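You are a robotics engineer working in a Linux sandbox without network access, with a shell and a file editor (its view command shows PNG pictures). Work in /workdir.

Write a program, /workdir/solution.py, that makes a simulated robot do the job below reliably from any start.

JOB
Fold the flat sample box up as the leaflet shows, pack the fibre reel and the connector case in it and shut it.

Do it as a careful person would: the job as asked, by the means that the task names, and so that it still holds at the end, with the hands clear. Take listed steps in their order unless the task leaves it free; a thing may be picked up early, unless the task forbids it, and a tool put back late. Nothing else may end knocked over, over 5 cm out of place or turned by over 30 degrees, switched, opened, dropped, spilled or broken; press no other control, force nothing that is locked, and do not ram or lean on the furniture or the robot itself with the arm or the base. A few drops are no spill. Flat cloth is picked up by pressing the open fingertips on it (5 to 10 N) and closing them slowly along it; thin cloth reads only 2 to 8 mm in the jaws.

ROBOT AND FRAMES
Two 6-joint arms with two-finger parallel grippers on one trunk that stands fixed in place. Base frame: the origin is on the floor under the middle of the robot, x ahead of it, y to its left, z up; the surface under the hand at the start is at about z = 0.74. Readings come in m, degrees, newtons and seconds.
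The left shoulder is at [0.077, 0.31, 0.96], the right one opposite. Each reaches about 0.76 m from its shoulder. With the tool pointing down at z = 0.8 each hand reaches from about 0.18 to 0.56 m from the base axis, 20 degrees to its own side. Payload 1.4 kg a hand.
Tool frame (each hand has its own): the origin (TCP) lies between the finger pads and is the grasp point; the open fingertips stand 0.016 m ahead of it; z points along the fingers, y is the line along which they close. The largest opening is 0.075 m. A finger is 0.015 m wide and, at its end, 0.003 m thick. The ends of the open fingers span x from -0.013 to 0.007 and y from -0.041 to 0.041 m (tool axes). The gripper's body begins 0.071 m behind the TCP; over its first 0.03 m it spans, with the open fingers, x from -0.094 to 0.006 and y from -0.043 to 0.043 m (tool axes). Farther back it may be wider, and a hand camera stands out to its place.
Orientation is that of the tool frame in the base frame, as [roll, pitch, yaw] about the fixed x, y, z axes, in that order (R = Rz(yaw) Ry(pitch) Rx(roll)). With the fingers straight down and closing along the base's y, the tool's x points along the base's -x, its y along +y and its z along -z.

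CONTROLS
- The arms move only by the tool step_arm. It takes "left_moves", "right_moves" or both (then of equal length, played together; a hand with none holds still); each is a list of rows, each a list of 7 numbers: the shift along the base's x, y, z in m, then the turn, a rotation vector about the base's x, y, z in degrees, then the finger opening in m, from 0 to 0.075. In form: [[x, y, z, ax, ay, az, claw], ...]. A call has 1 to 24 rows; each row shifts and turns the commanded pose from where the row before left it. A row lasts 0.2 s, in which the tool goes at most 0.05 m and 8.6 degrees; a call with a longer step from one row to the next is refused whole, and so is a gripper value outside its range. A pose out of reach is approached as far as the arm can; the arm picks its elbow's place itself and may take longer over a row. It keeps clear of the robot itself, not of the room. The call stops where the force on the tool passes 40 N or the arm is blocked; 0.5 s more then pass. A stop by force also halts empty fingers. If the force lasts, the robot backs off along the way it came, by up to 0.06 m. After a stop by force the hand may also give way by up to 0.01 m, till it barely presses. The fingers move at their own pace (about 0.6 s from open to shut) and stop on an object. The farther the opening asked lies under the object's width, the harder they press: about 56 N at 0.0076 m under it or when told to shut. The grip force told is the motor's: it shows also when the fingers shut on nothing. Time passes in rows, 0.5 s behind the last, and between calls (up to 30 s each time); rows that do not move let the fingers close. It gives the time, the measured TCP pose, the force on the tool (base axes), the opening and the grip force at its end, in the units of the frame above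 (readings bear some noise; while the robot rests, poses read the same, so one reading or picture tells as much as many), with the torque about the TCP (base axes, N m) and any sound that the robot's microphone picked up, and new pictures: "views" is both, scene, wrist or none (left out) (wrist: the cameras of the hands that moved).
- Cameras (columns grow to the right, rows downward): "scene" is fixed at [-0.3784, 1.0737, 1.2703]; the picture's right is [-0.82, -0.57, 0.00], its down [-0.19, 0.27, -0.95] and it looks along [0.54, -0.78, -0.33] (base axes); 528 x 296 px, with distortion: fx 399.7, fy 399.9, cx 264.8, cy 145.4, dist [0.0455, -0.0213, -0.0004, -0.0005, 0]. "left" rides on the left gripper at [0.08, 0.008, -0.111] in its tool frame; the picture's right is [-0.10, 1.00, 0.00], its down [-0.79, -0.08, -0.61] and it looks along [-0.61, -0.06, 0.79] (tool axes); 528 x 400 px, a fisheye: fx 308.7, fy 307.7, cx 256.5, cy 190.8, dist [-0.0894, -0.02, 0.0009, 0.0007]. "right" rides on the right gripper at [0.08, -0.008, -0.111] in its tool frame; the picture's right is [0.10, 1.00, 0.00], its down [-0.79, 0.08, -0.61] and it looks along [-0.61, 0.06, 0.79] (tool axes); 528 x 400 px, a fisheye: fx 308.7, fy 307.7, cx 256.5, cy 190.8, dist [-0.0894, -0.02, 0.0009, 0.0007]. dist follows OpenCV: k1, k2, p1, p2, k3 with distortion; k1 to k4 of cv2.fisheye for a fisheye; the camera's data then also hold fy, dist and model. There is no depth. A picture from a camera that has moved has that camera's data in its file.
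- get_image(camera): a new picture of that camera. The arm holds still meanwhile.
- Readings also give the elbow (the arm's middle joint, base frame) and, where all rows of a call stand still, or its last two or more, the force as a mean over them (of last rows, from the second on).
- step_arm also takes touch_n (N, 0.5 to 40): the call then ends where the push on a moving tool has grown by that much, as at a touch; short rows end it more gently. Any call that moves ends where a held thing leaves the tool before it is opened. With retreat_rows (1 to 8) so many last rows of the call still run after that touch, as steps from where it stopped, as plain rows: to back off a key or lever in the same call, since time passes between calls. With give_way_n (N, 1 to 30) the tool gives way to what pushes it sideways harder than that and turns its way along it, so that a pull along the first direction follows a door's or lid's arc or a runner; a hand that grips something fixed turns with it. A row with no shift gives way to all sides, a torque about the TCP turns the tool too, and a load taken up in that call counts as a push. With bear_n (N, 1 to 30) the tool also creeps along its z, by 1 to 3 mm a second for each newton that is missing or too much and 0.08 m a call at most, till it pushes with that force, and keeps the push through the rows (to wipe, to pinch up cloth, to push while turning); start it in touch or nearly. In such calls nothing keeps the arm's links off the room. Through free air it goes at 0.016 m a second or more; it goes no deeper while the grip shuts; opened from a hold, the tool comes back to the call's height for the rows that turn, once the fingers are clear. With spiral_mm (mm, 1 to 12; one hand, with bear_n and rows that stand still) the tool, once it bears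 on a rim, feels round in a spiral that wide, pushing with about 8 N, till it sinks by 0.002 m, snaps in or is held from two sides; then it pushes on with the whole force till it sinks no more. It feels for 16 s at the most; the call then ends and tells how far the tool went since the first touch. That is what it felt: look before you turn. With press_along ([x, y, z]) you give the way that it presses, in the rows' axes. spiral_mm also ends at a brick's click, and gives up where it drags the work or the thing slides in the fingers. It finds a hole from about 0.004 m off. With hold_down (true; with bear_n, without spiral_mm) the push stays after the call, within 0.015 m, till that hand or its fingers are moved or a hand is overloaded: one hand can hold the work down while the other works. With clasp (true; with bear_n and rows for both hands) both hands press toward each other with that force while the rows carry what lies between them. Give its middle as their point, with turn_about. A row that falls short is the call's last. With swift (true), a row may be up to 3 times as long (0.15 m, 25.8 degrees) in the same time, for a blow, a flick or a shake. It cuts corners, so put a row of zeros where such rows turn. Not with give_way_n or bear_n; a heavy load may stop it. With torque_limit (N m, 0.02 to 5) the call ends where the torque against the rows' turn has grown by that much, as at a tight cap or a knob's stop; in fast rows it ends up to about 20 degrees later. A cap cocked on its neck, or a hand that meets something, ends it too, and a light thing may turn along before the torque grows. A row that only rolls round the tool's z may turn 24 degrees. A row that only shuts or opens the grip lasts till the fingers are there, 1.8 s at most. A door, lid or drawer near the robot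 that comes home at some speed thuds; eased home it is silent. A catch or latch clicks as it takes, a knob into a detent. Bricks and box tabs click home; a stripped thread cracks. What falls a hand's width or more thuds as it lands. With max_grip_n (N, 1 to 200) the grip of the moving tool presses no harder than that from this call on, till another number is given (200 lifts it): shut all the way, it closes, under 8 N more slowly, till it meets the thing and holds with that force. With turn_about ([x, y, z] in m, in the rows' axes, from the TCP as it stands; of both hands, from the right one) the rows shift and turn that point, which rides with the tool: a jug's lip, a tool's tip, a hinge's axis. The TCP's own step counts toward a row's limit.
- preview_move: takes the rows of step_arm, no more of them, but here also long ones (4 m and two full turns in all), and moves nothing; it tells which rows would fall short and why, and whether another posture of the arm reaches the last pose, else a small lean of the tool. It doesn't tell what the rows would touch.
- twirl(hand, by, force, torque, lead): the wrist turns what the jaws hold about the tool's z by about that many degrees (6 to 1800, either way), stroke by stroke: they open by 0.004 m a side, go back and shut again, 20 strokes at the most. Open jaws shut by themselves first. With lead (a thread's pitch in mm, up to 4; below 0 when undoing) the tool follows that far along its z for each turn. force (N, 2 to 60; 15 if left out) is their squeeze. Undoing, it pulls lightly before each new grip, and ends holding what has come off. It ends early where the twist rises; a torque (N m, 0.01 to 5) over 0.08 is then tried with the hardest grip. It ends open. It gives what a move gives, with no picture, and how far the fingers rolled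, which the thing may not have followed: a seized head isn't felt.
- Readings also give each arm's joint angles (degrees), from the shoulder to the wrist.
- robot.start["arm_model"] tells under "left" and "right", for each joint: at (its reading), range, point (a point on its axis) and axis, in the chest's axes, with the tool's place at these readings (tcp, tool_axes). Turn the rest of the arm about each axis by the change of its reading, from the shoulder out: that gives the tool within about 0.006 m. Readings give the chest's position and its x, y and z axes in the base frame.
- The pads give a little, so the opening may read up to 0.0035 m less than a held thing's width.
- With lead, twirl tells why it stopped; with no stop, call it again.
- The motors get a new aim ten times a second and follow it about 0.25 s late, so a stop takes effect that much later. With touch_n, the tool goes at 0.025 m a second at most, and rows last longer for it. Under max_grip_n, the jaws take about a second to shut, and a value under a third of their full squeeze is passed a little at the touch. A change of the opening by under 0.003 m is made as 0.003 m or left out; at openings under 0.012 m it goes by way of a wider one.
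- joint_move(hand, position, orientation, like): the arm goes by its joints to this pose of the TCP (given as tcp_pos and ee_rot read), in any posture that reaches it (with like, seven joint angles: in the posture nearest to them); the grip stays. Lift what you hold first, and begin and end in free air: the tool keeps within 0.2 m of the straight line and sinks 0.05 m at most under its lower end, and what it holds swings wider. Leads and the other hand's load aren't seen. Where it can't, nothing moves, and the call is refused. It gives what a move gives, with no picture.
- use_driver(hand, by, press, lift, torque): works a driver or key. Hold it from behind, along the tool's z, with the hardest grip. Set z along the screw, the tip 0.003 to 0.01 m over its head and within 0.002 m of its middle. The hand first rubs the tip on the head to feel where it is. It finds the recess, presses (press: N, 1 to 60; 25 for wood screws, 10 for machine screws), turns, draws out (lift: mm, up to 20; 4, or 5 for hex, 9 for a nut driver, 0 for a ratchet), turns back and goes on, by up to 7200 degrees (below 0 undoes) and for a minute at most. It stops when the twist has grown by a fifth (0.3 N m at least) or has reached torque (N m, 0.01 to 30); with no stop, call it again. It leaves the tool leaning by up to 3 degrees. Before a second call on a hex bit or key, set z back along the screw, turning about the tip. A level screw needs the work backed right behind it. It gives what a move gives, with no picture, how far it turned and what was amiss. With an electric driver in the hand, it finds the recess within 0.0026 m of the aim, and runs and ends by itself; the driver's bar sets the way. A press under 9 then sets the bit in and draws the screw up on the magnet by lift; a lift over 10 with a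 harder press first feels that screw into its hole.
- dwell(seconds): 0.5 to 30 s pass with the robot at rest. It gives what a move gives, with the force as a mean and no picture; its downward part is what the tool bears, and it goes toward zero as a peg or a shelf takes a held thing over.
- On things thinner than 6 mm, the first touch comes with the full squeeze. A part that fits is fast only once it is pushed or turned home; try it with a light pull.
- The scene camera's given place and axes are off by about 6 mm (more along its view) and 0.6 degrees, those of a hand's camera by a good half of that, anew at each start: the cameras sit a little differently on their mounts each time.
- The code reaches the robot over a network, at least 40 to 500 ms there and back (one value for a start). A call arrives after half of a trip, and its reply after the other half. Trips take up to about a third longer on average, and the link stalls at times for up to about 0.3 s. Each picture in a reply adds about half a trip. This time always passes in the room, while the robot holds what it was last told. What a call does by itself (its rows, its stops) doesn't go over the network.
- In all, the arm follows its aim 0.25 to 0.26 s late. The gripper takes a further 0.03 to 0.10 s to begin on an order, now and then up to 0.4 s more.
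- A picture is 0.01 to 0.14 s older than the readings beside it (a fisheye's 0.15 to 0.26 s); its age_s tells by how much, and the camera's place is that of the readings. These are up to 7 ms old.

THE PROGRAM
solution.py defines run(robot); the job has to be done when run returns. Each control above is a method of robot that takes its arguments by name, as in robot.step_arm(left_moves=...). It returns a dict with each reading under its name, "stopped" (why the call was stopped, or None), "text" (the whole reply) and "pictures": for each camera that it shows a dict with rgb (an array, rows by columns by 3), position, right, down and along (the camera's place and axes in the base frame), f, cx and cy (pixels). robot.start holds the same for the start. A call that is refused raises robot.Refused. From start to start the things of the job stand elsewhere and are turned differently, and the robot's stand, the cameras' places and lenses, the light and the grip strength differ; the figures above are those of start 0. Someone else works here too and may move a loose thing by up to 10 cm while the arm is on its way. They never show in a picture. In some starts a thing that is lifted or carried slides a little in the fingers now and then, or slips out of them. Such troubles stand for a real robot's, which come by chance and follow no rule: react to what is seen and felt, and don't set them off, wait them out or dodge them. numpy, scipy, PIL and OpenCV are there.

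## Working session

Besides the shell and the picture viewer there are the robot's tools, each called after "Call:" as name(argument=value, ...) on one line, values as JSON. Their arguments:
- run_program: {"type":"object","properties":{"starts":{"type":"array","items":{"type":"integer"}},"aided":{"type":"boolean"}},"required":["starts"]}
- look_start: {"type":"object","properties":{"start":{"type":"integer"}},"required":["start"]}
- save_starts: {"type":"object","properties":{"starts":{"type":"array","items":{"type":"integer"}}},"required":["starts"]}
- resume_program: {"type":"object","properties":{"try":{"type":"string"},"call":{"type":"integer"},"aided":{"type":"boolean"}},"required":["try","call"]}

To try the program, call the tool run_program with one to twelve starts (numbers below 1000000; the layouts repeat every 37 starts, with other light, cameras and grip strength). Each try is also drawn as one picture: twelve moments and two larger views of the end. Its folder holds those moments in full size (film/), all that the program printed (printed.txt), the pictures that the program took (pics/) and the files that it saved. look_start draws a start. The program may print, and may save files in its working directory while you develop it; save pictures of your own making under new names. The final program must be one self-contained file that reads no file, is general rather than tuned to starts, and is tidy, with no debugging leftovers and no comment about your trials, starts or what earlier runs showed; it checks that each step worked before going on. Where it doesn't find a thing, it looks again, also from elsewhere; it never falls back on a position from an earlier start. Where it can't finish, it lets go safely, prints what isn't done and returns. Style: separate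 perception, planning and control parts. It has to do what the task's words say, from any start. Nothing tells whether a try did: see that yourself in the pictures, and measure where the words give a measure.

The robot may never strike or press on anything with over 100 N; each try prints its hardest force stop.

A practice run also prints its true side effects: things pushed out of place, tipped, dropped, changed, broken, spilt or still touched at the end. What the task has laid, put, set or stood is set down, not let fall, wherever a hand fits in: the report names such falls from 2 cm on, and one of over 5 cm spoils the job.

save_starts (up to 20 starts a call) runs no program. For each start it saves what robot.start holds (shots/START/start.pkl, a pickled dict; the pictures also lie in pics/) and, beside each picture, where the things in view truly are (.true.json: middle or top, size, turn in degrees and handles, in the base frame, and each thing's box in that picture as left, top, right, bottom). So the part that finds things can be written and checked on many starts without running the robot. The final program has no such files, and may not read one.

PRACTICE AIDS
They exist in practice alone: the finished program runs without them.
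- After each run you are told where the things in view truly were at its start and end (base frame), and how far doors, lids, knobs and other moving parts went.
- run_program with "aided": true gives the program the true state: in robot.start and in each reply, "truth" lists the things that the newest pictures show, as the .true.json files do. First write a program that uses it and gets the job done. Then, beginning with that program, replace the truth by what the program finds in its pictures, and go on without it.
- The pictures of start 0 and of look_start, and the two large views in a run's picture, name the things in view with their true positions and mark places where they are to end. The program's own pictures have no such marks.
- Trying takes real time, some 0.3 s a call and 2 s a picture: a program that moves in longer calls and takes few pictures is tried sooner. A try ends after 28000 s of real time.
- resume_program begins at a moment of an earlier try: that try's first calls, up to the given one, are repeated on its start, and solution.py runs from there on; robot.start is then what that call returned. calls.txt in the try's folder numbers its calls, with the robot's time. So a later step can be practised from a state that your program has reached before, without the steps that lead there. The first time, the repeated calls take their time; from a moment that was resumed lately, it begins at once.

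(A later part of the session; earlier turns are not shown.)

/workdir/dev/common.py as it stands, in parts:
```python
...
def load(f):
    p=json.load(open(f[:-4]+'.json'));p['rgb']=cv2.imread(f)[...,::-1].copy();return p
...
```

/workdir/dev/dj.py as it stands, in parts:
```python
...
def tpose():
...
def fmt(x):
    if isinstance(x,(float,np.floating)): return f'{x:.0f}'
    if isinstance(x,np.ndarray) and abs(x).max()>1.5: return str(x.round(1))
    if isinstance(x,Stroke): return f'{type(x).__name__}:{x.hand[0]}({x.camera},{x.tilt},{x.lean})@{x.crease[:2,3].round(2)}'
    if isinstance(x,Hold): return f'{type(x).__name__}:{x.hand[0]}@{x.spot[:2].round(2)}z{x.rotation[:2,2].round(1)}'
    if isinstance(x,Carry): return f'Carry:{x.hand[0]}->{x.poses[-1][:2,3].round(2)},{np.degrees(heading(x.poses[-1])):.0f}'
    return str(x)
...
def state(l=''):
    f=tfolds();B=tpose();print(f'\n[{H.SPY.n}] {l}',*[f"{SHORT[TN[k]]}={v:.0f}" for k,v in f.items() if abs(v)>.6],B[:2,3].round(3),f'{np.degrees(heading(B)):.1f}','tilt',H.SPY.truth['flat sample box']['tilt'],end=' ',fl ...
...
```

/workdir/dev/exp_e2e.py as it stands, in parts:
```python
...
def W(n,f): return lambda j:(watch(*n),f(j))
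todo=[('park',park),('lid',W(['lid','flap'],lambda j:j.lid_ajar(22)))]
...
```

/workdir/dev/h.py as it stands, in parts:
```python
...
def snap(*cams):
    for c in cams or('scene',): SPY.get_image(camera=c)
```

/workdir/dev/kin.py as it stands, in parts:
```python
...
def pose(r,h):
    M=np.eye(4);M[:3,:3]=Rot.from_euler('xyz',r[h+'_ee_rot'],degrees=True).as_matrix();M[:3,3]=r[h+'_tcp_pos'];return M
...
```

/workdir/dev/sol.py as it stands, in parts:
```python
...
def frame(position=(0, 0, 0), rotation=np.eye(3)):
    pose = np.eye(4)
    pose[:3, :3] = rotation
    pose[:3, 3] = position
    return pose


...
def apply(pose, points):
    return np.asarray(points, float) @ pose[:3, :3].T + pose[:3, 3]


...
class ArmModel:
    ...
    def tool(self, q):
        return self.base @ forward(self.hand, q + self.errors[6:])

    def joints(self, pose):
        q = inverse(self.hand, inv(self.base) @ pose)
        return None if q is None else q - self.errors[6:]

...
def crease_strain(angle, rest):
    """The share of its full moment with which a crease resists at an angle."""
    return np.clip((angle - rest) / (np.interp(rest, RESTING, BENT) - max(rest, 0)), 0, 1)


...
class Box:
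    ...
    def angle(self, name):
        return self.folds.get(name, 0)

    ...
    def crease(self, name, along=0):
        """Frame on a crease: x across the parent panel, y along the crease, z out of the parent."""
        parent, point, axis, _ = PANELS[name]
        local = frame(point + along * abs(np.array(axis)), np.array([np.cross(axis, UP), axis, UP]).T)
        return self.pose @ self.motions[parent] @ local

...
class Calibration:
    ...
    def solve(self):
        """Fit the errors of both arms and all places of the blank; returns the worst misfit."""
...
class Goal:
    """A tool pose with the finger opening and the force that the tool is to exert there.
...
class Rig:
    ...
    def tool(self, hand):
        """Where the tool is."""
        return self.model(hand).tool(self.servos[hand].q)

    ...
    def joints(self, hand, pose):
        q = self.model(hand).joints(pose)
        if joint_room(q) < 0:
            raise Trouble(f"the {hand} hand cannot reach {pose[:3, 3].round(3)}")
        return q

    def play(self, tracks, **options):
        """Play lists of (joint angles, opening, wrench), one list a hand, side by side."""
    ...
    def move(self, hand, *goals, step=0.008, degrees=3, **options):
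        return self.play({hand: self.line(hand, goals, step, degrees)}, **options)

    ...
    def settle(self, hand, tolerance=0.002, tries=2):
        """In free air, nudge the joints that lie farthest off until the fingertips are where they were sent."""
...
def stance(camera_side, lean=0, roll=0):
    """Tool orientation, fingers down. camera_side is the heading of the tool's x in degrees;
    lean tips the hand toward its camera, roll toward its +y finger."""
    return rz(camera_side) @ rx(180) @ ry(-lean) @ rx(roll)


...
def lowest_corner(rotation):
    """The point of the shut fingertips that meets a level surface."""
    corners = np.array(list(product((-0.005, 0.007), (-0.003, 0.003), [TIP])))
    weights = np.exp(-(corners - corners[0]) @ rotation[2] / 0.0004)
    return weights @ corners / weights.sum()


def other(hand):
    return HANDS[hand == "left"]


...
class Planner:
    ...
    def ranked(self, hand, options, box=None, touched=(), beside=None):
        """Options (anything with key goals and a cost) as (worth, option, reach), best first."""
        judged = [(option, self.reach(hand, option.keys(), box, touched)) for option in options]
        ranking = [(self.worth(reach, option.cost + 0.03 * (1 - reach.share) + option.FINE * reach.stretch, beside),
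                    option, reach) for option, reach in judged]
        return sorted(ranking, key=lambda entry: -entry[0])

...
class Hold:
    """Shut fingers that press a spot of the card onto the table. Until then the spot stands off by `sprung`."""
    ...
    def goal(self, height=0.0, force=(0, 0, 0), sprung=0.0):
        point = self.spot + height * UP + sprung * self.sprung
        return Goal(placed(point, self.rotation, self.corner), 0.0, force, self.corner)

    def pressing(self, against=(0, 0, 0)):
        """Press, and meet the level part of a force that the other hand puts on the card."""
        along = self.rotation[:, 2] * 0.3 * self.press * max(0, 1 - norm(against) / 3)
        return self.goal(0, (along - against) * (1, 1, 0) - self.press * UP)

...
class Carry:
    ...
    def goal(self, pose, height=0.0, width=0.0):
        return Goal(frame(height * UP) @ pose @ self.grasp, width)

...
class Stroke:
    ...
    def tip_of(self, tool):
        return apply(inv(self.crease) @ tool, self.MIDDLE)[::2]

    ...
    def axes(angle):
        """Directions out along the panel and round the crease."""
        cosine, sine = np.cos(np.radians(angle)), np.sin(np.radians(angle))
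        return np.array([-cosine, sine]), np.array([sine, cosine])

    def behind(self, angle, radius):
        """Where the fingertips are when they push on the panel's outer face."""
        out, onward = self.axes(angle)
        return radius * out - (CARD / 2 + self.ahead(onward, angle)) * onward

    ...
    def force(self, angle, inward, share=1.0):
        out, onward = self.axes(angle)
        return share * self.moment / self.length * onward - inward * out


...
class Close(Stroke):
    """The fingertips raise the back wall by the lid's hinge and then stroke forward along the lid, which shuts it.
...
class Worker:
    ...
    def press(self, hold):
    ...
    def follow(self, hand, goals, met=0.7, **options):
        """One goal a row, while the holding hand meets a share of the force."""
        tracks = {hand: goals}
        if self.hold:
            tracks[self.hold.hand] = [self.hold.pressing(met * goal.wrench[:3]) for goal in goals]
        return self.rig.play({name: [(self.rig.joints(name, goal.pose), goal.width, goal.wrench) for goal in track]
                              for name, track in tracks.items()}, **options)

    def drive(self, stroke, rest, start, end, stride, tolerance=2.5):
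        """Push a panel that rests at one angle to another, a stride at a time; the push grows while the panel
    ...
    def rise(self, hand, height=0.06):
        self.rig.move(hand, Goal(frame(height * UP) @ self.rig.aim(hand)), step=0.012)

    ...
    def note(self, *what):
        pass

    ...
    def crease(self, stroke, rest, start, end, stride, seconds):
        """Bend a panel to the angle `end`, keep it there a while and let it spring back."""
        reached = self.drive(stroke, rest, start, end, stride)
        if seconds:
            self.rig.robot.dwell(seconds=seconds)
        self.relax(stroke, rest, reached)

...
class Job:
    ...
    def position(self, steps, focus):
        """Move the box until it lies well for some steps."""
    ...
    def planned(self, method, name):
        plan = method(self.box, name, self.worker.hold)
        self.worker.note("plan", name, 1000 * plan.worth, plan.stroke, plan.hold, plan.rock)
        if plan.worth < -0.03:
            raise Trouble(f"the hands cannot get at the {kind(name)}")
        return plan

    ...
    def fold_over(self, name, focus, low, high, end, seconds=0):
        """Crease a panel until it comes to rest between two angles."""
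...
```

```bash
cd /workdir; cat src/70_act.py; cat dev/h.py
```

```text
# ---------------------------------------------------------------------------
# Control: the moves of the job
# ---------------------------------------------------------------------------

class Worker:
    """Carries out what the planner has chosen."""

    def __init__(self, rig, planner):
        self.rig, self.planner = rig, planner
        self.hold = self.busy = None

    def go(self, hand, goal):
        """Through free air to a goal. The other hand makes way if it has to, and takes up its hold again."""
        rig, hold = self.rig, self.hold
        end = rig.joints(hand, goal.pose)
        width = rig.servos[hand].width if goal.width is None else goal.width
        for attempt in range(3):
            way, lack = self.planner.route(hand, end, width)
            if (attempt or lack > (0.015 if self.hold else 0.006)) and self.retire(other(hand)):
                way, lack = self.planner.route(hand, end, width)
            if lack < 0.025 and rig.play({hand: rig.swing(hand, way, width)}):
                rig.servos[hand].learn()
                if hold:
                    with self.staying(hand):
                        self.press(hold)
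                return
        raise Trouble(f"the {hand} hand has no free way")

    @contextmanager
    def staying(self, hand):
        """Meanwhile this hand does not make way."""
        before, self.busy = self.busy, hand
        try:
            yield
        finally:
            self.busy = before

    def rests(self, hand):
        return norm(self.rig.aim(hand)[:3, 3] - rest_pose(hand)[:3, 3]) < 0.02

    def retire(self, hand):
        """Send a hand to its place of rest; tells whether it went."""
        if hand == self.busy or self.rests(hand):
            return False
        if self.hold and self.hold.hand == hand:
            self.let_go()
        for _ in range(3):
            if not self.rests(hand):
                way, _ = self.planner.route(hand, self.rig.joints(hand, rest_pose(hand)), self.rig.servos[hand].width)
                self.rig.play({hand: self.rig.swing(hand, way, self.rig.servos[hand].width)})
        return True

    def make_way(self, option):
        """Send the other hand off if it stands where an option is to be carried out."""
        reach = self.planner.reach(option.hand, option.keys())
        if reach.balls is not None and reach.leeway_to(self.planner.parked(other(option.hand))) < 0.012:
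            self.retire(other(option.hand))

    def press(self, hold):
        if hold is self.hold:
            return
        self.let_go()
        self.make_way(hold)
        self.go(hold.hand, hold.goal(0.04 if hold.sprung.any() else 0.06, sprung=1))
        self.rig.move(hold.hand, hold.goal(0.008, sprung=1), hold.goal(sprung=1), hold.goal(), hold.pressing())
        self.hold = hold

    def let_go(self):
        if self.hold:
            hold, self.hold = self.hold, None
            hold.spot = np.r_[apply(self.rig.tool(hold.hand), hold.corner)[:2], hold.spot[2]]
            if hold.sprung.any():
                self.rig.move(hold.hand, hold.goal(), hold.goal(0.003, sprung=1), step=0.004)
                self.rig.move(hold.hand, hold.goal(0.04, sprung=1), step=0.012)
            else:
                self.rig.move(hold.hand, hold.goal(), hold.goal(0.065), step=0.012)

    def follow(self, hand, goals, met=0.7, **options):
        """One goal a row, while the holding hand meets a share of the force."""
        tracks = {hand: goals}
        if self.hold:
            tracks[self.hold.hand] = [self.hold.pressing(met * goal.wrench[:3]) for goal in goals]
        return self.rig.play({name: [(self.rig.joints(name, goal.pose), goal.width, goal.wrench) for goal in track]
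                              for name, track in tracks.items()}, **options)

    def drive(self, stroke, rest, start, end, stride, tolerance=2.5):
        """Push a panel that rests at one angle to another, a stride at a time; the push grows while the panel
        lags. Returns the angle that it reached."""
        rig, hand, reached, share, drift = self.rig, stroke.hand, start, 1.0, 0.0
        plane = stroke.crease[:3, :3:2]
        for _ in range(int((end - start) / stride) + 4):
            aim = min(reached + stride, end)
            rows = int(np.radians(aim - reached) * stroke.length / 0.005) + 2
            inward = np.clip(stroke.STEER * drift, -2, 3)
            self.follow(hand, [stroke.pushing(angle, share * crease_strain(angle, rest)).plus(-inward * plane @ stroke.axes(angle)[0])
                               for angle in np.linspace(reached, aim, rows + 1)[1:]])
            reached, miss = stroke.progress(rig.tool(hand), aim)
            drift = (stroke.tip_of(rig.tool(hand)) - stroke.tip_of(stroke.pushing(reached).pose)) @ stroke.axes(reached)[0]
            self.note("drive", aim, reached, 1000 * drift, 10 * share)
            if reached > end - tolerance or miss > 0.016:
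                break
            lag = norm(stroke.pushing(aim).pose[:3, 3] - stroke.pushing(reached).pose[:3, 3]) * np.sign(aim - reached)
            onward = plane @ stroke.axes(reached)[1]
            missing = 0.7 * lag * stiffness(hand, rig.servos[hand].q, onward)
            share = np.clip(share + np.clip(missing / stroke.moment * stroke.length, -0.3, 0.35), 0.3, 2.1)
        return reached

    def relax(self, stroke, rest, reached):
        """Go back along a stroke, so that the panel springs back gently."""
        rest = max(rest, springs_back(reached))
        back = rest - 0.008 / np.radians(stroke.length)
        rows = int(np.radians(reached - back) * stroke.length / 0.007) + 3
        self.follow(stroke.hand, [stroke.pushing(angle, 0.7 * crease_strain(angle, rest))
                                  for angle in np.linspace(reached, back, rows + 1)[1:]])

    def rise(self, hand, height=0.06):
        self.rig.move(hand, Goal(frame(height * UP) @ self.rig.aim(hand)), step=0.012)

    def above(self, goal, height):
        return Goal(frame(height * UP) @ goal.pose, goal.width)

    def drag(self, drag):
        self.press(drag)
        self.hold = None
        rows = int(norm(drag.shift) / 0.006) + 2
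        self.follow(drag.hand, [drag.sliding(share) for share in np.r_[np.linspace(0, 1, rows), 1, 1]])
        self.hold = drag
        self.let_go()

    def carry(self, carry):
        rig, hand, first, last = self.rig, carry.hand, carry.poses[0], carry.poses[-1]
        self.let_go()
        self.make_way(carry)
        if self.take_wall(hand, carry.goal(first, 0, carry.opening)):
            rig.move(hand, *[carry.goal(pose, 0.003) for pose in carry.poses], carry.goal(last), degrees=2.5)
            rig.settle(hand, 0.002, 1)
        rig.grip(hand, carry.opening)
        self.rise(hand, 0.055)

    def prise(self, stroke):
        """Lift a flat panel by its edge. Returns the angle that it reached.

        The tips land beside the edge and push toward it while they are slowly relieved. So only the
        wrist yields, and they are still on the table when they meet the edge."""
        rig, hand, grip = self.rig, stroke.hand, stroke.GRIP
        beside = stroke.tip(0) - (0.007, 0)
        self.go(hand, stroke.goal(beside + (-0.003, 0.05)))
        rig.move(hand, stroke.goal(beside + (-0.001, 0.011)))
        rig.settle(hand, 0.003)
        rig.move(hand, stroke.goal(beside), stroke.goal(beside - (0, 0.001), (0, -4)), step=0.003)
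        landed = stroke.tip_of(rig.tool(hand))
        self.follow(hand, [stroke.goal(beside - (0, 0.001), (share * grip, -4)) for share in (0.4, 0.7, 1)]
                    + [stroke.goal(beside + (0, 0.0006 * row - 0.001), (grip, 0.6 * row - 4)) for row in range(6)], 0.4)
        shift = np.array([stroke.tip_of(rig.tool(hand))[0], landed[1] + 0.001]) - stroke.tip(0)
        self.note("land", 1000 * (landed - stroke.tip(0)), 1000 * (stroke.tip_of(rig.tool(hand)) - stroke.tip(0)))
        best, level = 0, shift * (1, 0)
        for angles in np.array_split(np.r_[0.3, 0.8, 1.5, np.linspace(2.5, stroke.TOP, 17)], 3):
            self.follow(hand, [stroke.goal(level + stroke.tip(angle), stroke.force(angle, grip, 0.82 * min(1, angle / 13)))
                               for angle in angles], 0.4)
            x, z = stroke.tip_of(rig.tool(hand)) - shift - stroke.offset()
            self.note("prise", angles[-1], np.degrees(np.arctan2(z, -x)), 1000 * (np.hypot(x, z) - stroke.length))
            if abs(np.hypot(x, z) - stroke.length) > 0.015:
                break
            best = np.degrees(np.arctan2(z, -x))
        rest = springs_back(best)
        self.follow(hand, [stroke.goal(level + stroke.tip(angle), stroke.force(angle, grip * share, 0.6 * share))
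                           for angle, share in zip(np.linspace(angles[-1], rest, 11)[1:], np.linspace(0.9, 0.3, 10))], 0.4)
        rig.move(hand, stroke.goal(level + stroke.tip(rest) + (-0.006, 0.001)),
                 stroke.goal(level + stroke.tip(rest) + (-0.018, 0.025)))
        return best

    def take_wall(self, hand, goal):
        """Grip a standing wall; tells whether there is one between the fingers."""
        self.go(hand, self.above(goal, 0.05))
        self.rig.move(hand, goal)
        self.rig.settle(hand)
        return self.rig.grasp(hand, 20) > 0.001

    def lift(self, stroke):
        """Get the fingers under the lid's edge and bend the lid so far that it stays well off the table."""
        rig, hand = self.rig, stroke.hand
        self.go(hand, stroke.goal(stroke.low(-0.025) + (0, 0.05)))
        rig.move(hand, stroke.goal(stroke.low(-0.016) + (0, 0.011)), stroke.goal(stroke.low(0.007) + (0, 0.009)))
        rig.settle(hand, 0.003)
        rig.move(hand, stroke.goal(stroke.low() + (0, 0.001)), stroke.anchored(), step=0.004)
        self.relax(stroke, 0, self.drive(stroke, 0, stroke.start(), stroke.TOP, 20))
        clear = np.maximum(stroke.tip_of(rig.aim(hand)) - (0.022, 0), (-1, stroke.low()[1] + 0.008))
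        rig.move(hand, stroke.goal(clear), stroke.goal(clear + (-0.008, 0.035)))

    def pinch(self, stroke, hold):
        """Take a panel by its edge and turn it up. While the jaws shut, the hand rises ahead of them."""
        rig, hand = self.rig, stroke.hand
        self.make_way(stroke)
        self.go(hand, self.above(stroke.fork(0.04), 0.04))
        rig.move(hand, stroke.fork(0.04), stroke.fork())
        rig.settle(hand)
        self.note("under")
        rig.move(hand, stroke.forked(stroke.start, 0.002, 0.004), step=0.004, max_grip_n=25)
        self.note("propped")
        goals = [stroke.forked(angle) for angle in np.linspace(stroke.start, stroke.aligned, 9)]
        widths = [goal.width if goal.width > 0.013 else 0.0 for goal in goals]
        self.follow(hand, [Goal(goal.pose, width) for goal, width in zip(goals + 3 * goals[-1:], widths[:1] + widths + [0, 0])])
        thickness = rig.width(hand)
        self.note("pinch", 10000 * thickness)
        if thickness > 0.001:
            self.let_go()
            rig.move(hand, stroke.turned(0), step=0.005, degrees=2)
            if hold:
                with self.staying(hand):
                    self.press(hold)
            rig.move(hand, *[stroke.turned(share) for share in np.linspace(0, 1, 6)], degrees=4)
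            self.note("pinch", 10000 * rig.width(hand))
            rig.move(hand, *[stroke.turned(share) for share in np.linspace(1, 0.3, 5)], degrees=5)
        rig.grip(hand, 0.03)
        rig.move(hand, Goal(rig.aim(hand) @ frame((0, 0, -0.04))), step=0.012)

    def note(self, *what):
        pass

    def sweep(self, stroke, start, end, seconds):
        """Lay a panel that stands ajar over to the angle `end`."""
        rig, hand = self.rig, stroke.hand
        low = -CARD / 2 + stroke.ahead((0, -1)) + 0.003
        under = np.maximum(stroke.tip(start - 3), (-1, low))
        self.go(hand, stroke.goal((under[0] - 0.016, stroke.length + 0.025)))
        rig.move(hand, stroke.goal(under - (0.013, 0)))
        rig.settle(hand)
        rig.move(hand, stroke.goal(under), step=0.004)
        self.crease(stroke, start, start - 3, end, 17, seconds)
        self.rise(hand, 0.045)

    def crease(self, stroke, rest, start, end, stride, seconds):
        """Bend a panel to the angle `end`, keep it there a while and let it spring back."""
        reached = self.drive(stroke, rest, start, end, stride)
        if seconds:
            self.rig.robot.dwell(seconds=seconds)
        self.relax(stroke, rest, reached)

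    def tuck(self, stroke, start, end, seconds):
        """Lead an ear from its angle round to the angle `end`."""
        rig, hand = self.rig, stroke.hand
        self.go(hand, self.above(stroke.ready(start), 0.055))
        rig.move(hand, stroke.ready(start), stroke.pushing(start - 14, 0))
        rig.settle(hand)
        self.crease(stroke, start, start - 14, end, 45, seconds)
        self.rise(hand, 0.055)

    def roll(self, stroke, start):
        """Raise the front wall, roll the inner wall over the ears and squeeze it home."""
        rig, hand = self.rig, stroke.hand
        ready = stroke.pushing(start, 0)
        ready.pose = frame(-0.014 * stroke.crease[:3, 0]) @ ready.pose
        self.go(hand, self.above(ready, 0.05))
        rig.move(hand, ready)
        rig.settle(hand)
        rig.move(hand, stroke.pushing(start, 0), step=0.005)
        reached = self.drive(stroke, start, start, 95, 32, 8)
        reached = self.drive(stroke, start, reached, 185, 24, 5)
        self.follow(hand, [stroke.pushing(angle) for angle in np.r_[np.arange(reached, 208, 4), 208]], max_grip_n=15)
        rig.clicks = 0
        for attempt in range(4):
            if attempt % 2 == 0:
                self.squeeze_home(stroke)
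            rig.move(hand, stroke.astride(0.014, 0.016, (0, 3)), stroke.astride(0.014, 0.016), step=0.004)
            self.follow(hand, [stroke.seating(0)] * 5 + [stroke.seating(tilt) for tilt in np.linspace(0, stroke.SEAT, 8)]
                        + [stroke.seating(stroke.SEAT)] * 2, max_grip_n=22 + 4 * attempt)
            self.note("roll", 1000 * stroke.tip_of(rig.tool(hand)), 10000 * rig.width(hand))
            if rig.clicks:
                break
            rig.move(hand, stroke.astride(0.014, 0.02, tilt=stroke.SEAT), stroke.astride(0.014, 0.018))
        rig.move(hand, stroke.astride(0.016, 0.026, tilt=stroke.SEAT), stroke.astride(0.03, 0.026),
                 stroke.astride(0.07, 0.026))
        self.note("roll")
        return rig.clicks > 0

    def squeeze_home(self, stroke):
        """Go down to the floor astride the half-rolled wall and squeeze its edge over the slots."""
        rig, hand = self.rig, stroke.hand
        for press in (12, 15, 18):
            top = max(stroke.tip_of(rig.tool(hand))[1], 0.003)
            self.follow(hand, [stroke.astride(0.003 + (top - 0.003) * (1 - share), 0.029 + 0.2 * (top - 0.003) * (1 - share),
                                              (1.5, 5 * (1 - share) - press)) for share in np.r_[np.linspace(0, 1, 8), 1]])
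            self.note("roll", 1000 * stroke.tip_of(rig.tool(hand)), 10000 * rig.width(hand))
            if stroke.tip_of(rig.tool(hand))[1] < 0.007:
                break
        self.follow(hand, [stroke.astride(0.002, 0.029, (1, -press)) for press in (8, 4, 1, 0)])
        self.follow(hand, [Goal(stroke.astride(0.003, width).pose, 0.0) for width in (0.024, 0.019, 0.014, *[0.01] * 5)],
                    max_grip_n=30)
        self.note("roll", 1000 * stroke.tip_of(rig.tool(hand)), 10000 * rig.width(hand))

    def raise_back(self, stroke):
        """Bring the fingertips to the lid's hinge and push the back wall upright."""
        rig, hand = self.rig, stroke.hand
        self.go(hand, Goal(frame(0.04 * UP - 0.02 * stroke.crease[:3, 0]) @ stroke.ready().pose, 0.0))
        rig.move(hand, stroke.ready())
        rig.settle(hand, 0.003)
        if stroke.low:
            rig.move(hand, stroke.lifting(stroke.rest), step=0.005)
            self.follow(hand, [stroke.lifting(angle) for angle in np.r_[np.arange(stroke.rest, stroke.roomy, 3), stroke.roomy]])
            self.note("close", 1000 * (stroke.tip_of(rig.tool(hand)) - stroke.tip_of(rig.aim(hand))))
            self.follow(hand, [stroke.sliding(radius) for radius in np.linspace(stroke.LID - stroke.depth, stroke.NEAR, 15)])
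            for drag in (1.2, 2, 3):
                short = stroke.tip_of(rig.tool(hand)) - stroke.tip_of(rig.aim(hand))
                self.note("close", 1000 * short)
                if short @ stroke.axes(stroke.roomy)[0] < 0.005:
                    break
                self.follow(hand, [stroke.sliding(stroke.NEAR, drag)] * 3)
        else:
            rig.move(hand, stroke.pushing(stroke.start, 0), step=0.005)
        return self.drive(stroke, stroke.box.angle("back") - 12, stroke.start, 91, 15)

    def release_back(self, stroke):
        """Let the back wall spring back gently."""
        self.follow(stroke.hand, [stroke.pushing(angle, share) for angle, share in
                                  zip(np.linspace(90, 50, 8), np.linspace(0.7, 0, 8))])
        away = Goal(frame(-0.025 * stroke.crease[:3, 0]) @ stroke.pushing(50).pose)
        self.rig.move(stroke.hand, away, Goal(frame(0.04 * UP - 0.04 * stroke.crease[:3, 0]) @ away.pose))

    def shut_lid(self, stroke):
        """With the back wall upright, stroke the lid down and press it home. The holding hand leaves on the way."""
        rig, hand = self.rig, stroke.hand
        for radii in np.array_split(np.arange(stroke.NEAR, 0.062, 0.003), 3):
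            self.follow(hand, [stroke.stroking(radius) for radius in radii])
            self.note("close", 1000 * radii[-1], 1000 * (stroke.tip_of(rig.tool(hand)) - stroke.tip_of(rig.aim(hand))))
        with self.staying(hand):
            self.retire(other(hand))
        self.follow(hand, [stroke.stroking(radius) for radius in np.arange(0.062, 0.121, 0.005)])
        self.note("close", 1000 * stroke.tip_of(rig.tool(hand)))
        last = stroke.stroking(0.12)
        for press in (6, 11, 16):
            rig.move(hand, Goal(last.pose, 0.0, press * last.pose[:3, 2]))
            self.note("close", press, 1000 * stroke.tip_of(rig.tool(hand)))
        rig.move(hand, Goal(last.pose))
        self.rise(hand, 0.02)
        self.note("close")
        self.rise(hand, 0.06)
import sys,os,glob,pickle,time,traceback
import numpy as np
import sol
from sol import *
np.set_printoptions(suppress=True,linewidth=200,precision=4)
SHORT={'left side':'sL','right side':'sR','left front ear':'feL','right front ear':'feR','left back ear':'beL','right back ear':'beR','front wall':'fr','wall top':'rim','inner wall':'in','back wall':'bk','lid':'lid','lid flap':'flap','left lid wing':'wL','right lid wing':'wR'}
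class Spy:
    def __init__(s,robot): s.r=robot;s.start=robot.start;s.Refused=robot.Refused;s.n=0;s.log=[];s.last=robot.start;s.truth={};s.note(robot.start)
    def note(s,r):
        s.fresh={t['name']:t for t in r.get('truth',[])};s.truth.update(s.fresh)
    nbad=0
    def bad(s,r):
        print('  !!',s.n,r.get('stopped'),[l[:5]+l[58:220] for l in r['text'].split('\n') if 'out of reach' in l]);s.nbad+=1
        if s.nbad>s.maxbad: raise SystemExit('too many')
    maxbad=6
    def __getattr__(s,name):
        def call(**kw):
            r=getattr(s.r,name)(**kw);s.n+=1;s.note(r)
            if 'left_tcp_pos' in r and name!='preview_move': s.last=r
            rig=getattr(s,'__dict__').get('rig')
            s.log.append((s.n,name,kw,{k:v for k,v in r.items() if k!='pictures' or True},{h:(v.aim.copy(),v.q.copy(),rig.model(h).errors.copy(),v.play.copy()) for h,v in rig.servos.items()} if rig else None))
            if r.get('stopped') or ('out of reach' in r.get('text','') and name!='preview_move'): s.bad(r)
            for k in r:
                if 'sound' in k or 'heard' in k: print('  ~~',s.n,k,r[k])
            if 'click' in r.get('text',''): print('  ~~click',s.n)
            return r
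        return call
SPY=None
def st(label=''):
    T=SPY.fresh;o=[f"{SHORT[n[16:]]}={t['now']:.0f}" for n,t in sorted(T.items()) if n[16:] in SHORT and abs(t['now'])>.6]
    b=T.get('flat sample box')
    print(f'[{SPY.n}] {label}:',' '.join(o),'|',(b['centre'],b['yaw'],b['tilt']) if b else '',flush=True)
def truebox():
    import common;return common.boxpose(SPY.fresh if 'flat sample box' in SPY.fresh else SPY.truth)
def ck(obj,label):
    rig=obj if isinstance(obj,Rig) else obj.rig
    r=rig.robot;rig.robot=None
    pickle.dump((SPY.n,SPY.last['time_s'],SPY.last['left_tcp_pos'],SPY.last['right_tcp_pos'],obj,SPY.truth),open(f'ck_{label}.pkl','wb'));rig.robot=r
    print(f'CK {label} call {SPY.n}',flush=True)
def begin(robot):
    global SPY
    SPY=Spy(robot)
    if robot.start['time_s']==0: return SPY,None,None
    for f in sorted(glob.glob('/workdir/runs/*/ck_*.pkl'),reverse=True):
        try: n,t,l,r,obj,T=pickle.load(open(f,'rb'))
        except Exception: continue
        if 'left_tcp_pos' in robot.start and abs(t-robot.start['time_s'])<3 and np.allclose(l,robot.start['left_tcp_pos'],atol=3e-3) and np.allclose(r,robot.start['right_tcp_pos'],atol=3e-3):
            SPY.n=n;SPY.truth={**T,**SPY.truth};rig=obj if isinstance(obj,Rig) else obj.rig;rig.robot=SPY;SPY.rig=rig
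            print('resumed',f[14:]);return SPY,obj,os.path.basename(f)[3:-4]
    raise SystemExit("no checkpoint %s"%[robot.start.get(k) for k in("time_s","left_tcp_pos","right_tcp_pos")])
def finish(): pickle.dump(SPY.log,open('log.pkl','wb'))
def snap(*cams):
    for c in cams or('scene',): SPY.get_image(camera=c)
```

```bash
cd /workdir; cat > dev/exp_shut.py <<'EOF'
from exp_e2e import *
def moment_arm(r): return np.array([r[1],-r[0]])
class Push(Stroke):
    R=.05
    def rotation(s,a): return ry(-np.interp(a,(95,165),(s.tilt,14)))@stance(s.camera,s.lean)
    def wall(s,t): return np.interp(t,(s.t0,145,160),(s.w0,88,90))
    def at(s,t,F): return s.goal(WALL*s.axes(s.wall(t))[0]+s.behind(t,s.R),F,t)
    def pushing(s,t,share=1.):
        out,on=s.axes(t);F=share*s.moment/(s.R+WALL*np.cos(np.radians(t-s.wall(t))))
        return s.at(t,F*on+.15*F*out)
class Horn(Stroke):
    def rotation(s,tau): return ry(tau)@stance(s.camera,s.lean)
    def at(s,t,f,tau,FA=None,rest=60,h=.012,off=(0,0)):
        hinge=WALL*s.axes(90)[0];corner=hinge+Close.LID*s.axes(t)[0]
        out,on=s.axes(t+f);p=corner+TUCK*out-CARD/2*on
        u,n=s.axes(90+tau)[0],-s.axes(90+tau)[1]
        F=(0,0)
        if FA is not None:
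            MA=moment_arm(Push.R*s.axes(t)[0])@FA
            F=np.linalg.solve([moment_arm(p-corner),moment_arm(p-hinge)],[s.moment*crease_strain(f,rest),.14-MA])
        return s.goal(p-h*u-(.003+.16*h)*n+off,F,tau)
    def holding(s):
        g=s.goal((.15,.046),(0,0),38);c=lowest_corner(g.pose[:3,:3])
        return Hold(s.hand,apply(s.crease,(.151,0,.0445)),g.pose[:3,:3],9)
    def keys(s): return [s.holding().pressing(),s.at(156,60,29),s.at(170,106,9)]
def shut(j):
    w,rig=j.worker,j.rig
    plan=j.planned(j.tactics.shut_lid,'back');C=plan.stroke
    A=Push(C.hand,C.crease,.085,C.moment*.85,C.camera,C.tilt,C.lean);A.w0=j.box.angle('back');A.t0=A.w0+j.box.angle('lid');ha=A.hand;A.STEER=150
    hb=other(A.hand);rest=j.box.angle('flap')
    best=j.planner.ranked(hb,[Horn(hb,C.crease,0,.157*1.0,c,0,l,.0002*abs(l)) for c in(90,-90) for l in(0,15,-15)],j.box,FRONT_PARTS)[0];G=best[1];print(best[0],fmt(G))
    w.press(G.holding())
    g=A.pushing(A.t0,0);fw=A.crease[:3,0]
    w.go(ha,Goal(frame(.03*UP-.04*fw)@g.pose,0.));rig.move(ha,Goal(frame(-.012*fw)@g.pose));rig.settle(ha);rig.move(ha,g,step=.004)
    t=w.drive(A,A.t0,A.t0,143,22)
    w.follow(ha,[A.pushing(144,.85)]*2)
    h=w.hold;w.hold=None;rig.move(hb,h.goal(),h.goal(.004),step=.004)
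    rig.move(hb,G.at(156,rest,29,off=(.008,-.004)),G.at(156,rest,29),step=.005);rig.settle(hb);state('ready');snap('scene',hb)
    j.G,j.A,j.rest=G,A,rest
def shut2(j):
    w,rig,G,A,rest=j.worker,j.rig,j.G,j.A,j.rest;ha,hb=A.hand,G.hand
    way=np.array([(146,rest,29,2,-2),(156,rest,29,3.5,-5),(156,(rest+105)/2,27,5,-6.5),(158,105,22,6,-8),(163,108,14,6,-8),(168,108,9,6,-9),(171,107,9,6,-11),(175,104,9,5,-14)])
    off=np.zeros(2)
    for a,b in zip(way,way[1:]):
        ks=np.linspace(a,b,7)[1:]
        gb=[G.at(np.clip(k[0],156,171),k[1],k[2],k[3:] if k[0]>155.9 else None,rest,off=off) for k in ks]
        if b[0]>172: gb=[gb[0]]*6
        ga=[A.at(k[0],k[3:]) for k in ks]
        rig.play({n:[(rig.joints(n,g.pose),g.width,g.wrench) for g in t+t[-1:]] for n,t in((ha,ga),(hb,gb))})
        e=G.tip_of(rig.tool(hb))-G.tip_of(gb[-1].pose)+off
        w.note('close',b[0],b[1],1000*G.tip_of(rig.tool(hb)),1000*e,1000*(A.tip_of(rig.tool(ha))-A.tip_of(ga[-1].pose)),gb[-1].force@G.crease[:3,:3:2]);print(tpose()[:2,3])
        off=np.clip(off-.7*e,-.02,.02)
    snap('scene',hb)
    T=rig.aim(hb);rig.move(hb,Goal(T),Goal(frame(.03*UP)@T),Goal(frame(.05*UP+.03*A.crease[:3,0])@T),step=.005);w.note('close')
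    g=A.at(181,(3,-14));rig.move(ha,g,step=.003);w.note('close');snap('scene',hb)
    rig.robot.dwell(seconds=5)
    rig.move(ha,Goal(g.pose),Goal(frame(.012*UP)@g.pose),step=.003);w.note('close');w.rise(A.hand,.05);w.note('close')
    rig.robot.dwell(seconds=10);snap('scene',hb);state('end')
D=dict(todo);i=list(D).index('foldflap')
def place(j): j.position([(j.tactics.shut_lid,'back')],(0,.03))
todo2=todo[:i]+[('foldflap2',W(['flap','lid'],lambda j:j.fold_over('flap',(0,.24),55,75,152,0))),('raise2',D['raise']),('placed',place),('ready',W(['back','lid','flap'],shut)),('shut',W(['back','lid','flap'],shut2))]
EOF
cat solution.py; python3 - <<'EOF'
import json
t=json.load(open('/workdir/shots/1/pics/000_scene.true.json'))
t=t if isinstance(t,list) else t.get('things',t)
for x in t:
    if 'lid' in x['name'] or x['name']=='flat sample box' or 'inner' in x['name']: print(x)
EOF
```

```text
import sys; sys.path.insert(0,'/workdir/dev')
from exp_shut import *
def run(robot): steps(robot,make,todo2,'shut')
{'name': 'flat sample box', 'centre': [0.434, 0.067, 0.741], 'size': [0.173, 0.153, 0.003], 'yaw': -3.0, 'tilt': 0, 'foot_top_z': [0.74, 0.743], 'box': [224, 165, 319, 210]}
{'name': 'flat sample box left lid wing', 'centre': [0.347, 0.266, 0.741], 'handles': [[0.336, 0.276, 0.741]], 'moves': 'turns', 'axis': [0.05, 1.0, 0.0], 'pivot': [0.363, 0.262, 0.741], 'now': 0.0, 'shut_open': [90.0, 0.0], 'box': [238, 219, 281, 259]}
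{'name': 'flat sample box lid', 'centre': [0.445, 0.258, 0.741], 'moves': 'turns', 'axis': [1.0, -0.05, 0.0], 'pivot': [0.441, 0.186, 0.741], 'now': 0.0, 'shut_open': [90.0, 0.0], 'box': [165, 196, 277, 258]}
{'name': 'flat sample box inner wall', 'centre': [0.427, -0.081, 0.741], 'handles': [[0.426, -0.094, 0.741]], 'moves': 'turns', 'axis': [-1.0, 0.05, 0.0], 'pivot': [0.428, -0.06, 0.741], 'now': 0.0, 'shut_open': [90.0, 0.0], 'box': [271, 154, 331, 173]}
{'name': 'flat sample box lid flap', 'centre': [0.449, 0.346, 0.741], 'handles': [[0.45, 0.356, 0.741]], 'moves': 'turns', 'axis': [1.0, -0.05, 0.0], 'pivot': [0.448, 0.329, 0.741], 'now': 0.0, 'shut_open': [90.0, 0.0], 'box': [158, 229, 232, 266]}
```

Call:
resume_program(try="076_start1", call=498, aided=true)

```text
start 1: the program ran to its end; ended at 1271 s after 34 calls; force stops 0; side effects: sample box flap is still touched; picture: runs/082_start1/film.png
truly, at the start (base frame, m): flat sample box middle [0.434, 0.067, 0.741], turned -3.0 degrees; fibre reel middle [0.481, -0.137, 0.753], turned -35.0 degrees; flat sample box inside top [0.435, 0.068, 0.743], turned -3.0 degrees; connector case middle [0.465, -0.249, 0.752], turned 51.0 degrees; flat sample box left side middle [0.326, 0.072, 0.741], turned to 0.0 degrees (shut 90.0, open 0.0); flat sample box left back ear middle [0.332, 0.17, 0.741], turned to 0.0 degrees (shut 90.0, open 0.0); flat sample box back wall middle [0.44, 0.165, 0.741], turned to -0.0 degrees (shut 90.0, open 0.0); flat sample box left front ear middle [0.321, -0.028, 0.741], turned to -0.0 degrees (shut 90.0, open 0.0); flat sample box left lid wing middle [0.347, 0.266, 0.741], turned to 0.0 degrees (shut 90.0, open 0.0); flat sample box front wall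 middle [0.429, -0.032, 0.741], turned to -0.0 degrees (shut 90.0, open 0.0); flat sample box lid middle [0.445, 0.258, 0.741], turned to 0.0 degrees (shut 90.0, open 0.0); flat sample box wall top middle [0.428, -0.056, 0.741], turned to -0.0 degrees (shut 90.0, open 0.0); flat sample box inner wall middle [0.427, -0.081, 0.741], turned to 0.0 degrees (shut 90.0, open 0.0); flat sample box right side middle [0.542, 0.061, 0.741], turned to 0.0 degrees (shut 90.0, open 0.0); flat sample box right back ear middle [0.547, 0.158, 0.741], turned to 0.0 degrees (shut 90.0, open 0.0); flat sample box lid flap middle [0.449, 0.346, 0.741], turned to 0.0 degrees (shut 90.0, open 0.0)
truly, at the end (base frame, m): flat sample box middle [0.403, -0.027, 0.741], turned 0.0 degrees; fibre reel middle [0.34, -0.428, 0.753], turned 0.0 degrees; connector case middle [0.282, -0.385, 0.752], turned 0.0 degrees; flat sample box lid flap middle [0.402, -0.097, 0.828], turned to 40.4 degrees (shut 90.0, open 0.0); flat sample box lid middle [0.403, -0.014, 0.809], turned to 75.0 degrees (shut 90.0, open 0.0); flat sample box wall top middle [0.402, -0.101, 0.785], turned to 81.5 degrees (shut 90.0, open 0.0); flat sample box left lid wing middle [0.322, -0.022, 0.795], turned to 96.6 degrees (shut 90.0, open 0.0); flat sample box front wall middle [0.402, -0.104, 0.763], turned to 89.4 degrees (shut 90.0, open 0.0); flat sample box inner wall middle [0.402, -0.097, 0.764], turned to 97.4 degrees (shut 90.0, open 0.0); flat sample box left back ear middle [0.341, 0.046, 0.762], turned to 89.3 degrees (shut 90.0, open 0.0); flat sample box back wall middle [0.403, 0.051, 0.763], turned to 84.7 degrees (shut 90.0, open 0.0); flat sample box left side middle [0.317, -0.027, 0.763], turned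 to 91.3 degrees (shut 90.0, open 0.0); leaflet middle [0.743, 0.08, 0.873], turned -106.0 degrees
truly, parts that move: flat sample box left side turns from 90 (shut) to 0 (open) degrees: 0 at the start, 0 to 91.4 on the way, 91.3 at the end; flat sample box left back ear turns from 90 (shut) to 0 (open) degrees: 0 at the start, 0 to 90.1 on the way, 89.3 at the end; flat sample box back wall turns from 90 (shut) to 0 (open) degrees: -0 at the start, -0 to 90.6 on the way, 84.7 at the end; flat sample box left front ear turns from 90 (shut) to 0 (open) degrees: -0 at the start, -0 to 89.6 on the way, 89.6 at the end; flat sample box left lid wing turns from 90 (shut) to 0 (open) degrees: 0 at the start, 0 to 96.6 on the way, 96.6 at the end; flat sample box front wall turns from 90 (shut) to 0 (open) degrees: -0 at the start, -0 to 90.6 on the way, 89.4 at the end; flat sample box lid turns from 90 (shut) to 0 (open) degrees: 0 at the start, 0 to 87.5 on the way, 75 at the end; flat sample box wall top turns from 90 (shut) to 0 (open) degrees: -0 at the start, -0 to 81.5 on the way, 81.5 at the end
resumed 076_start1/ck_placed.pkl

plan back 17 Close:l(-90,45,0)@[0.34 0.07] Hold:r@[ 0.34 -0.09]z[-0.1  0.4] None | 0.015 Horn:r(-90,0,0)@[0.34 0.07]
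91,93,3,10=54+37+70 | 115,118,4,7=70+45+70 | 140,145,4,4=87+56+70 | 
[511] ready fr=89 rim=82 in=98 bk=90 lid=58 flap=70 sL=91 feL=90 beL=90 wL=97 sR=89 feR=90 beR=90 wR=97 [ 0.393 -0.015] 0.0 tilt 0 
CK ready call 513
156,70,[157.6  61.3],[ 2.9 -3. ],[11.3  4.1],[-0.8814  0.829 ]=91+62+70 | [ 0.395 -0.022]
156,87,[151.   55.4],[ 4.4 -2.2],[10.8  3.7],[-2.2  1.3]=91+62+84 | [ 0.395 -0.022]
158,105,[135.   51.3],[-3.4  2.2],[12.8  6.2],[-3.   2.1]=91+60+120 | [ 0.395 -0.025]
163,108,[148.6  38.1],[9.1 1.1],[10.9  5.5],[-2.9  2.3]=87+70+104 | [ 0.395 -0.025]
  !! 518 stopped in row 1 (left hand): the arm was blocked (hand on something outside); the commanded pose is now the measured one []
168,108,[148.9  37.4],[ 8.2 12.3],[ 9.8 10.7],[-2.6  2.7]=87+70+103 | [ 0.395 -0.025]
  !! 519 None ['left row 1 (row 1: the arm would meet the other arm; short by 0.008 m and 1.0 degrees)']
171,107,[146.4  32.4],[ 5.6 14.6],[ 6.4 10.6],[-2.4  3.5]=84+75+99 | [ 0.397 -0.022]
  !! 520 stopped in row 1 (left hand): the arm was blocked (arm near the other arm); the commanded pose is now the measured one ['left row 1 (row 1: the arm would meet the other arm; short by 0.018 m and 2.0 degrees)', 'right row 1 (row 1: the arm would meet the other arm; short by 0.02 m and 2.0 degrees)']
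175,104,[148.2  32.8],[ 7.1 14.9],[ 4.9 14.6],[-2.4  3.6]=84+75+99 | [ 0.397 -0.022]
=85+73+70 | =91+86+26 | =86+83+35 | =85+75+40 | 
[532] end fr=89 rim=82 in=97 bk=85 lid=75 flap=40 sL=91 feL=90 beL=89 wL=97 sR=89 feR=90 beR=90 wR=97 [ 0.403 -0.027] -0.1 tilt 0 
CK shut call 532
```

```bash
cd /workdir; cat dev/v.py; ls runs/082_start1/pics | tail; python3 dev/v.py 082 -8 n=8 w=528
```

```text
"""v.py RUN [last N | names...]: montage of a run's pictures to /tmp/v.png"""
import sys,glob,cv2,numpy as np
run=glob.glob(f'/workdir/runs/{int(sys.argv[1]):03d}_*')[0]
a=sys.argv[2:];cam=[x for x in a if x in('left','right','scene','film')];num=[x for x in a if x.lstrip('-').isdigit()];opt=dict(x.split('=') for x in a if '=' in x)
fs=sorted(glob.glob(run+('/film/*.png' if 'film' in cam else '/pics/*.png')))
if cam and 'film' not in cam: fs=[f for f in fs if any(c in f.split('/')[-1] for c in cam)]
if len(num)==1 and int(num[0])<0: fs=fs[int(num[0]):]
elif num: fs=[fs[int(i)] for i in num]
W=int(opt.get('w',528));n=int(opt.get('n',3));ims=[]
for f in fs:
    im=cv2.imread(f)
    if 'crop' in opt and ('scene' in f or 'film' in f): x0,y0,x1,y1=map(int,opt['crop'].split(','));im=im[y0:y1,x0:x1]
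    im=(255*(im/255.)**.8).astype(np.uint8);im=cv2.resize(im,(W,int(im.shape[0]*W/im.shape[1])),interpolation=cv2.INTER_CUBIC)
    cv2.putText(im,f.split('/')[-1][:-4],(3,14),0,.5,(0,0,255),1);ims.append(im)
rows=[]
for i in range(0,len(ims),n):
    r=ims[i:i+n];H=max(x.shape[0] for x in r);r=[np.pad(x,((0,H-x.shape[0]),(0,0),(0,0))) for x in r];r+=[r[0]*0]*(n-len(r));rows.append(np.hstack(r))
cv2.imwrite('/tmp/v.png',np.vstack(rows));print(len(fs),rows[0].shape)
594_right.json
594_right.png
597_scene.json
597_scene.png
598_right.json
598_right.png
603_scene.json
603_scene.png
604_right.json
604_right.png
8 (400, 4224, 3)
```

View /tmp/v.png

```text
read_image /tmp/v.png failed: ret.returncode=1, ret.stderr=b'convert: the picture is 4224x400 pixels; each side may be at most 4096\n'
```

```bash
cd /workdir; python3 dev/v.py 082 -6 n=2 w=528 crop=150,60,420,230
```

```text
6 (400, 1056, 3)
```

View /tmp/v.png

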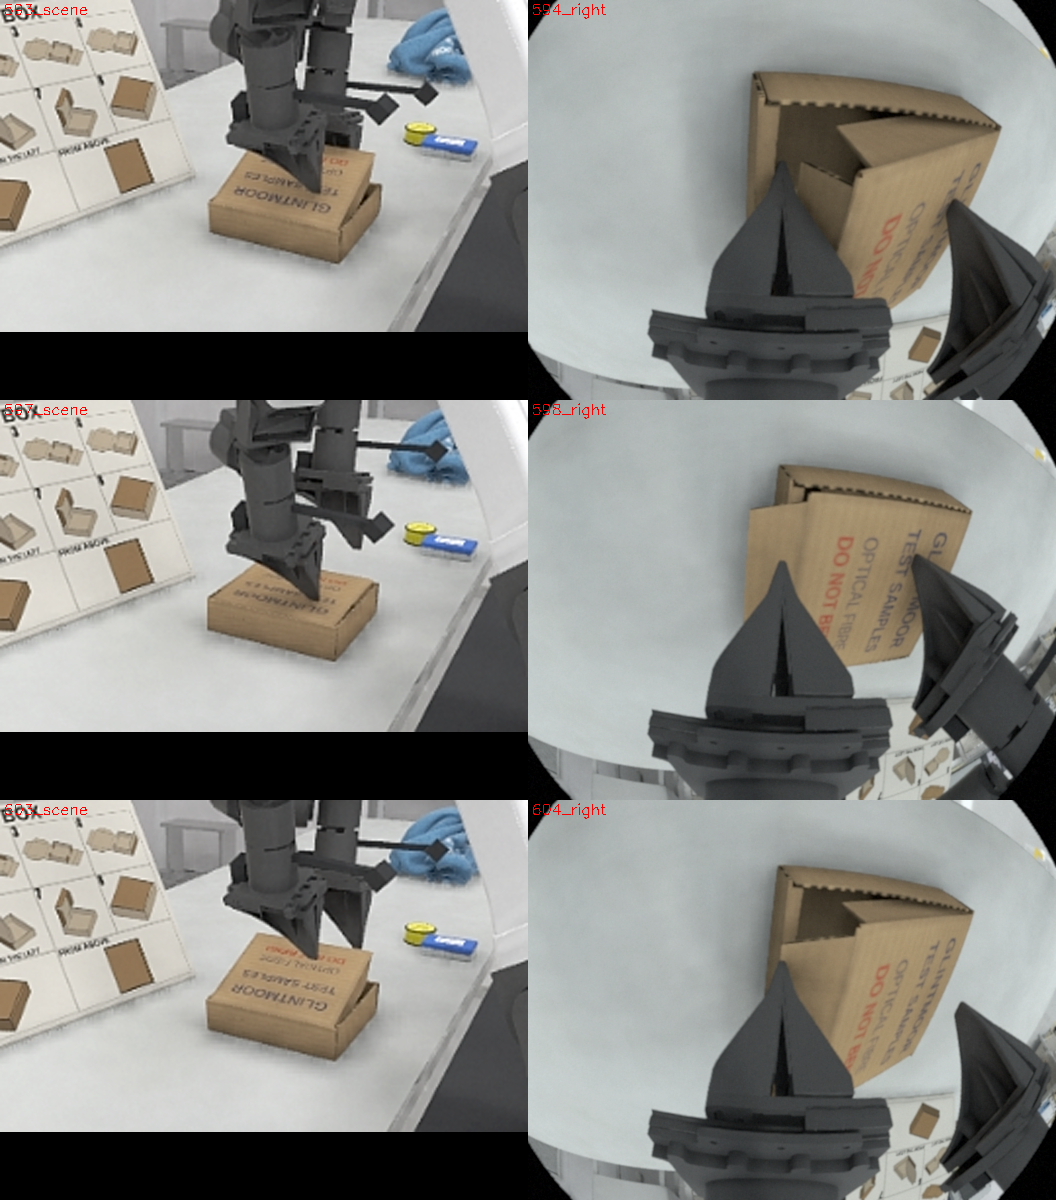

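```bash
cd /workdir; python3 - <<'EOF'
s=open('dev/exp_shut.py').read()
s=s.replace("(s.tilt,14)))","(s.tilt,32)))")
a=s.index("def shut2");b=s.index("D=dict(todo)")
s=s[:a]+'''def shut2(j):
    w,rig,G,A,rest=j.worker,j.rig,j.G,j.A,j.rest;ha,hb=A.hand,G.hand
    rig.move(ha,A.pushing(145,.85));rig.move(hb,G.goal((.154,.066),(0,0),38));rig.settle(hb)
    a0=A.tip_of(rig.tool(ha))-A.tip_of(rig.aim(ha));print(1000*a0)
    way=np.array([(146,1.5,-2,.154,.066,38,0,0),(156,2.5,-5.5,.154,.066,38,-.9,1.2),(157,4.5,-6.5,.146,.061,30,-2.2,1.5),(159,5.5,-8,.139,.055,20,-3,1.8),(163,5.5,-9,.139,.049,10,-3,2),(168,5.5,-12,.139,.049,10,-3,2.5),(174,5,-15,.140,.049,10,-2.5,2.5)])
    off=np.zeros(2)
    for a,b in zip(way,way[1:]):
        ks=np.linspace(a,b,7)[1:]
        gb=[G.goal(k[3:5]+off,k[6:],k[5]) for k in ks]
        ga=[A.at(k[0],k[1:3]) for k in ks]
        rig.play({n:[(rig.joints(n,g.pose),g.width,g.wrench) for g in t+t[-1:]] for n,t in((ha,ga),(hb,gb))})
        e=G.tip_of(rig.tool(hb))-b[3:5]
        w.note('close',b[0],1000*G.tip_of(rig.tool(hb)),1000*e,1000*(A.tip_of(rig.tool(ha))-A.tip_of(ga[-1].pose)));print(tpose()[:2,3])
        off=np.clip(off-.6*e,-.015,.015)
    snap(hb)
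    T=rig.aim(hb);rig.move(hb,Goal(frame(.02*A.crease[:3,0])@T),Goal(frame(.05*UP+.04*A.crease[:3,0])@T),step=.005);w.note('close')
    g=A.at(181,(3,-15));rig.move(ha,g,step=.003);w.note('close');snap(hb)
    rig.robot.dwell(seconds=5)
    rig.move(ha,Goal(g.pose),Goal(frame(.012*UP)@g.pose),step=.003);w.note('close');w.rise(A.hand,.05);w.note('close')
    rig.robot.dwell(seconds=10);snap('scene',hb);state('end')
'''+s[b:]
open('dev/exp_shut.py','w').write(s)
EOF
```

```text
(no output)
```

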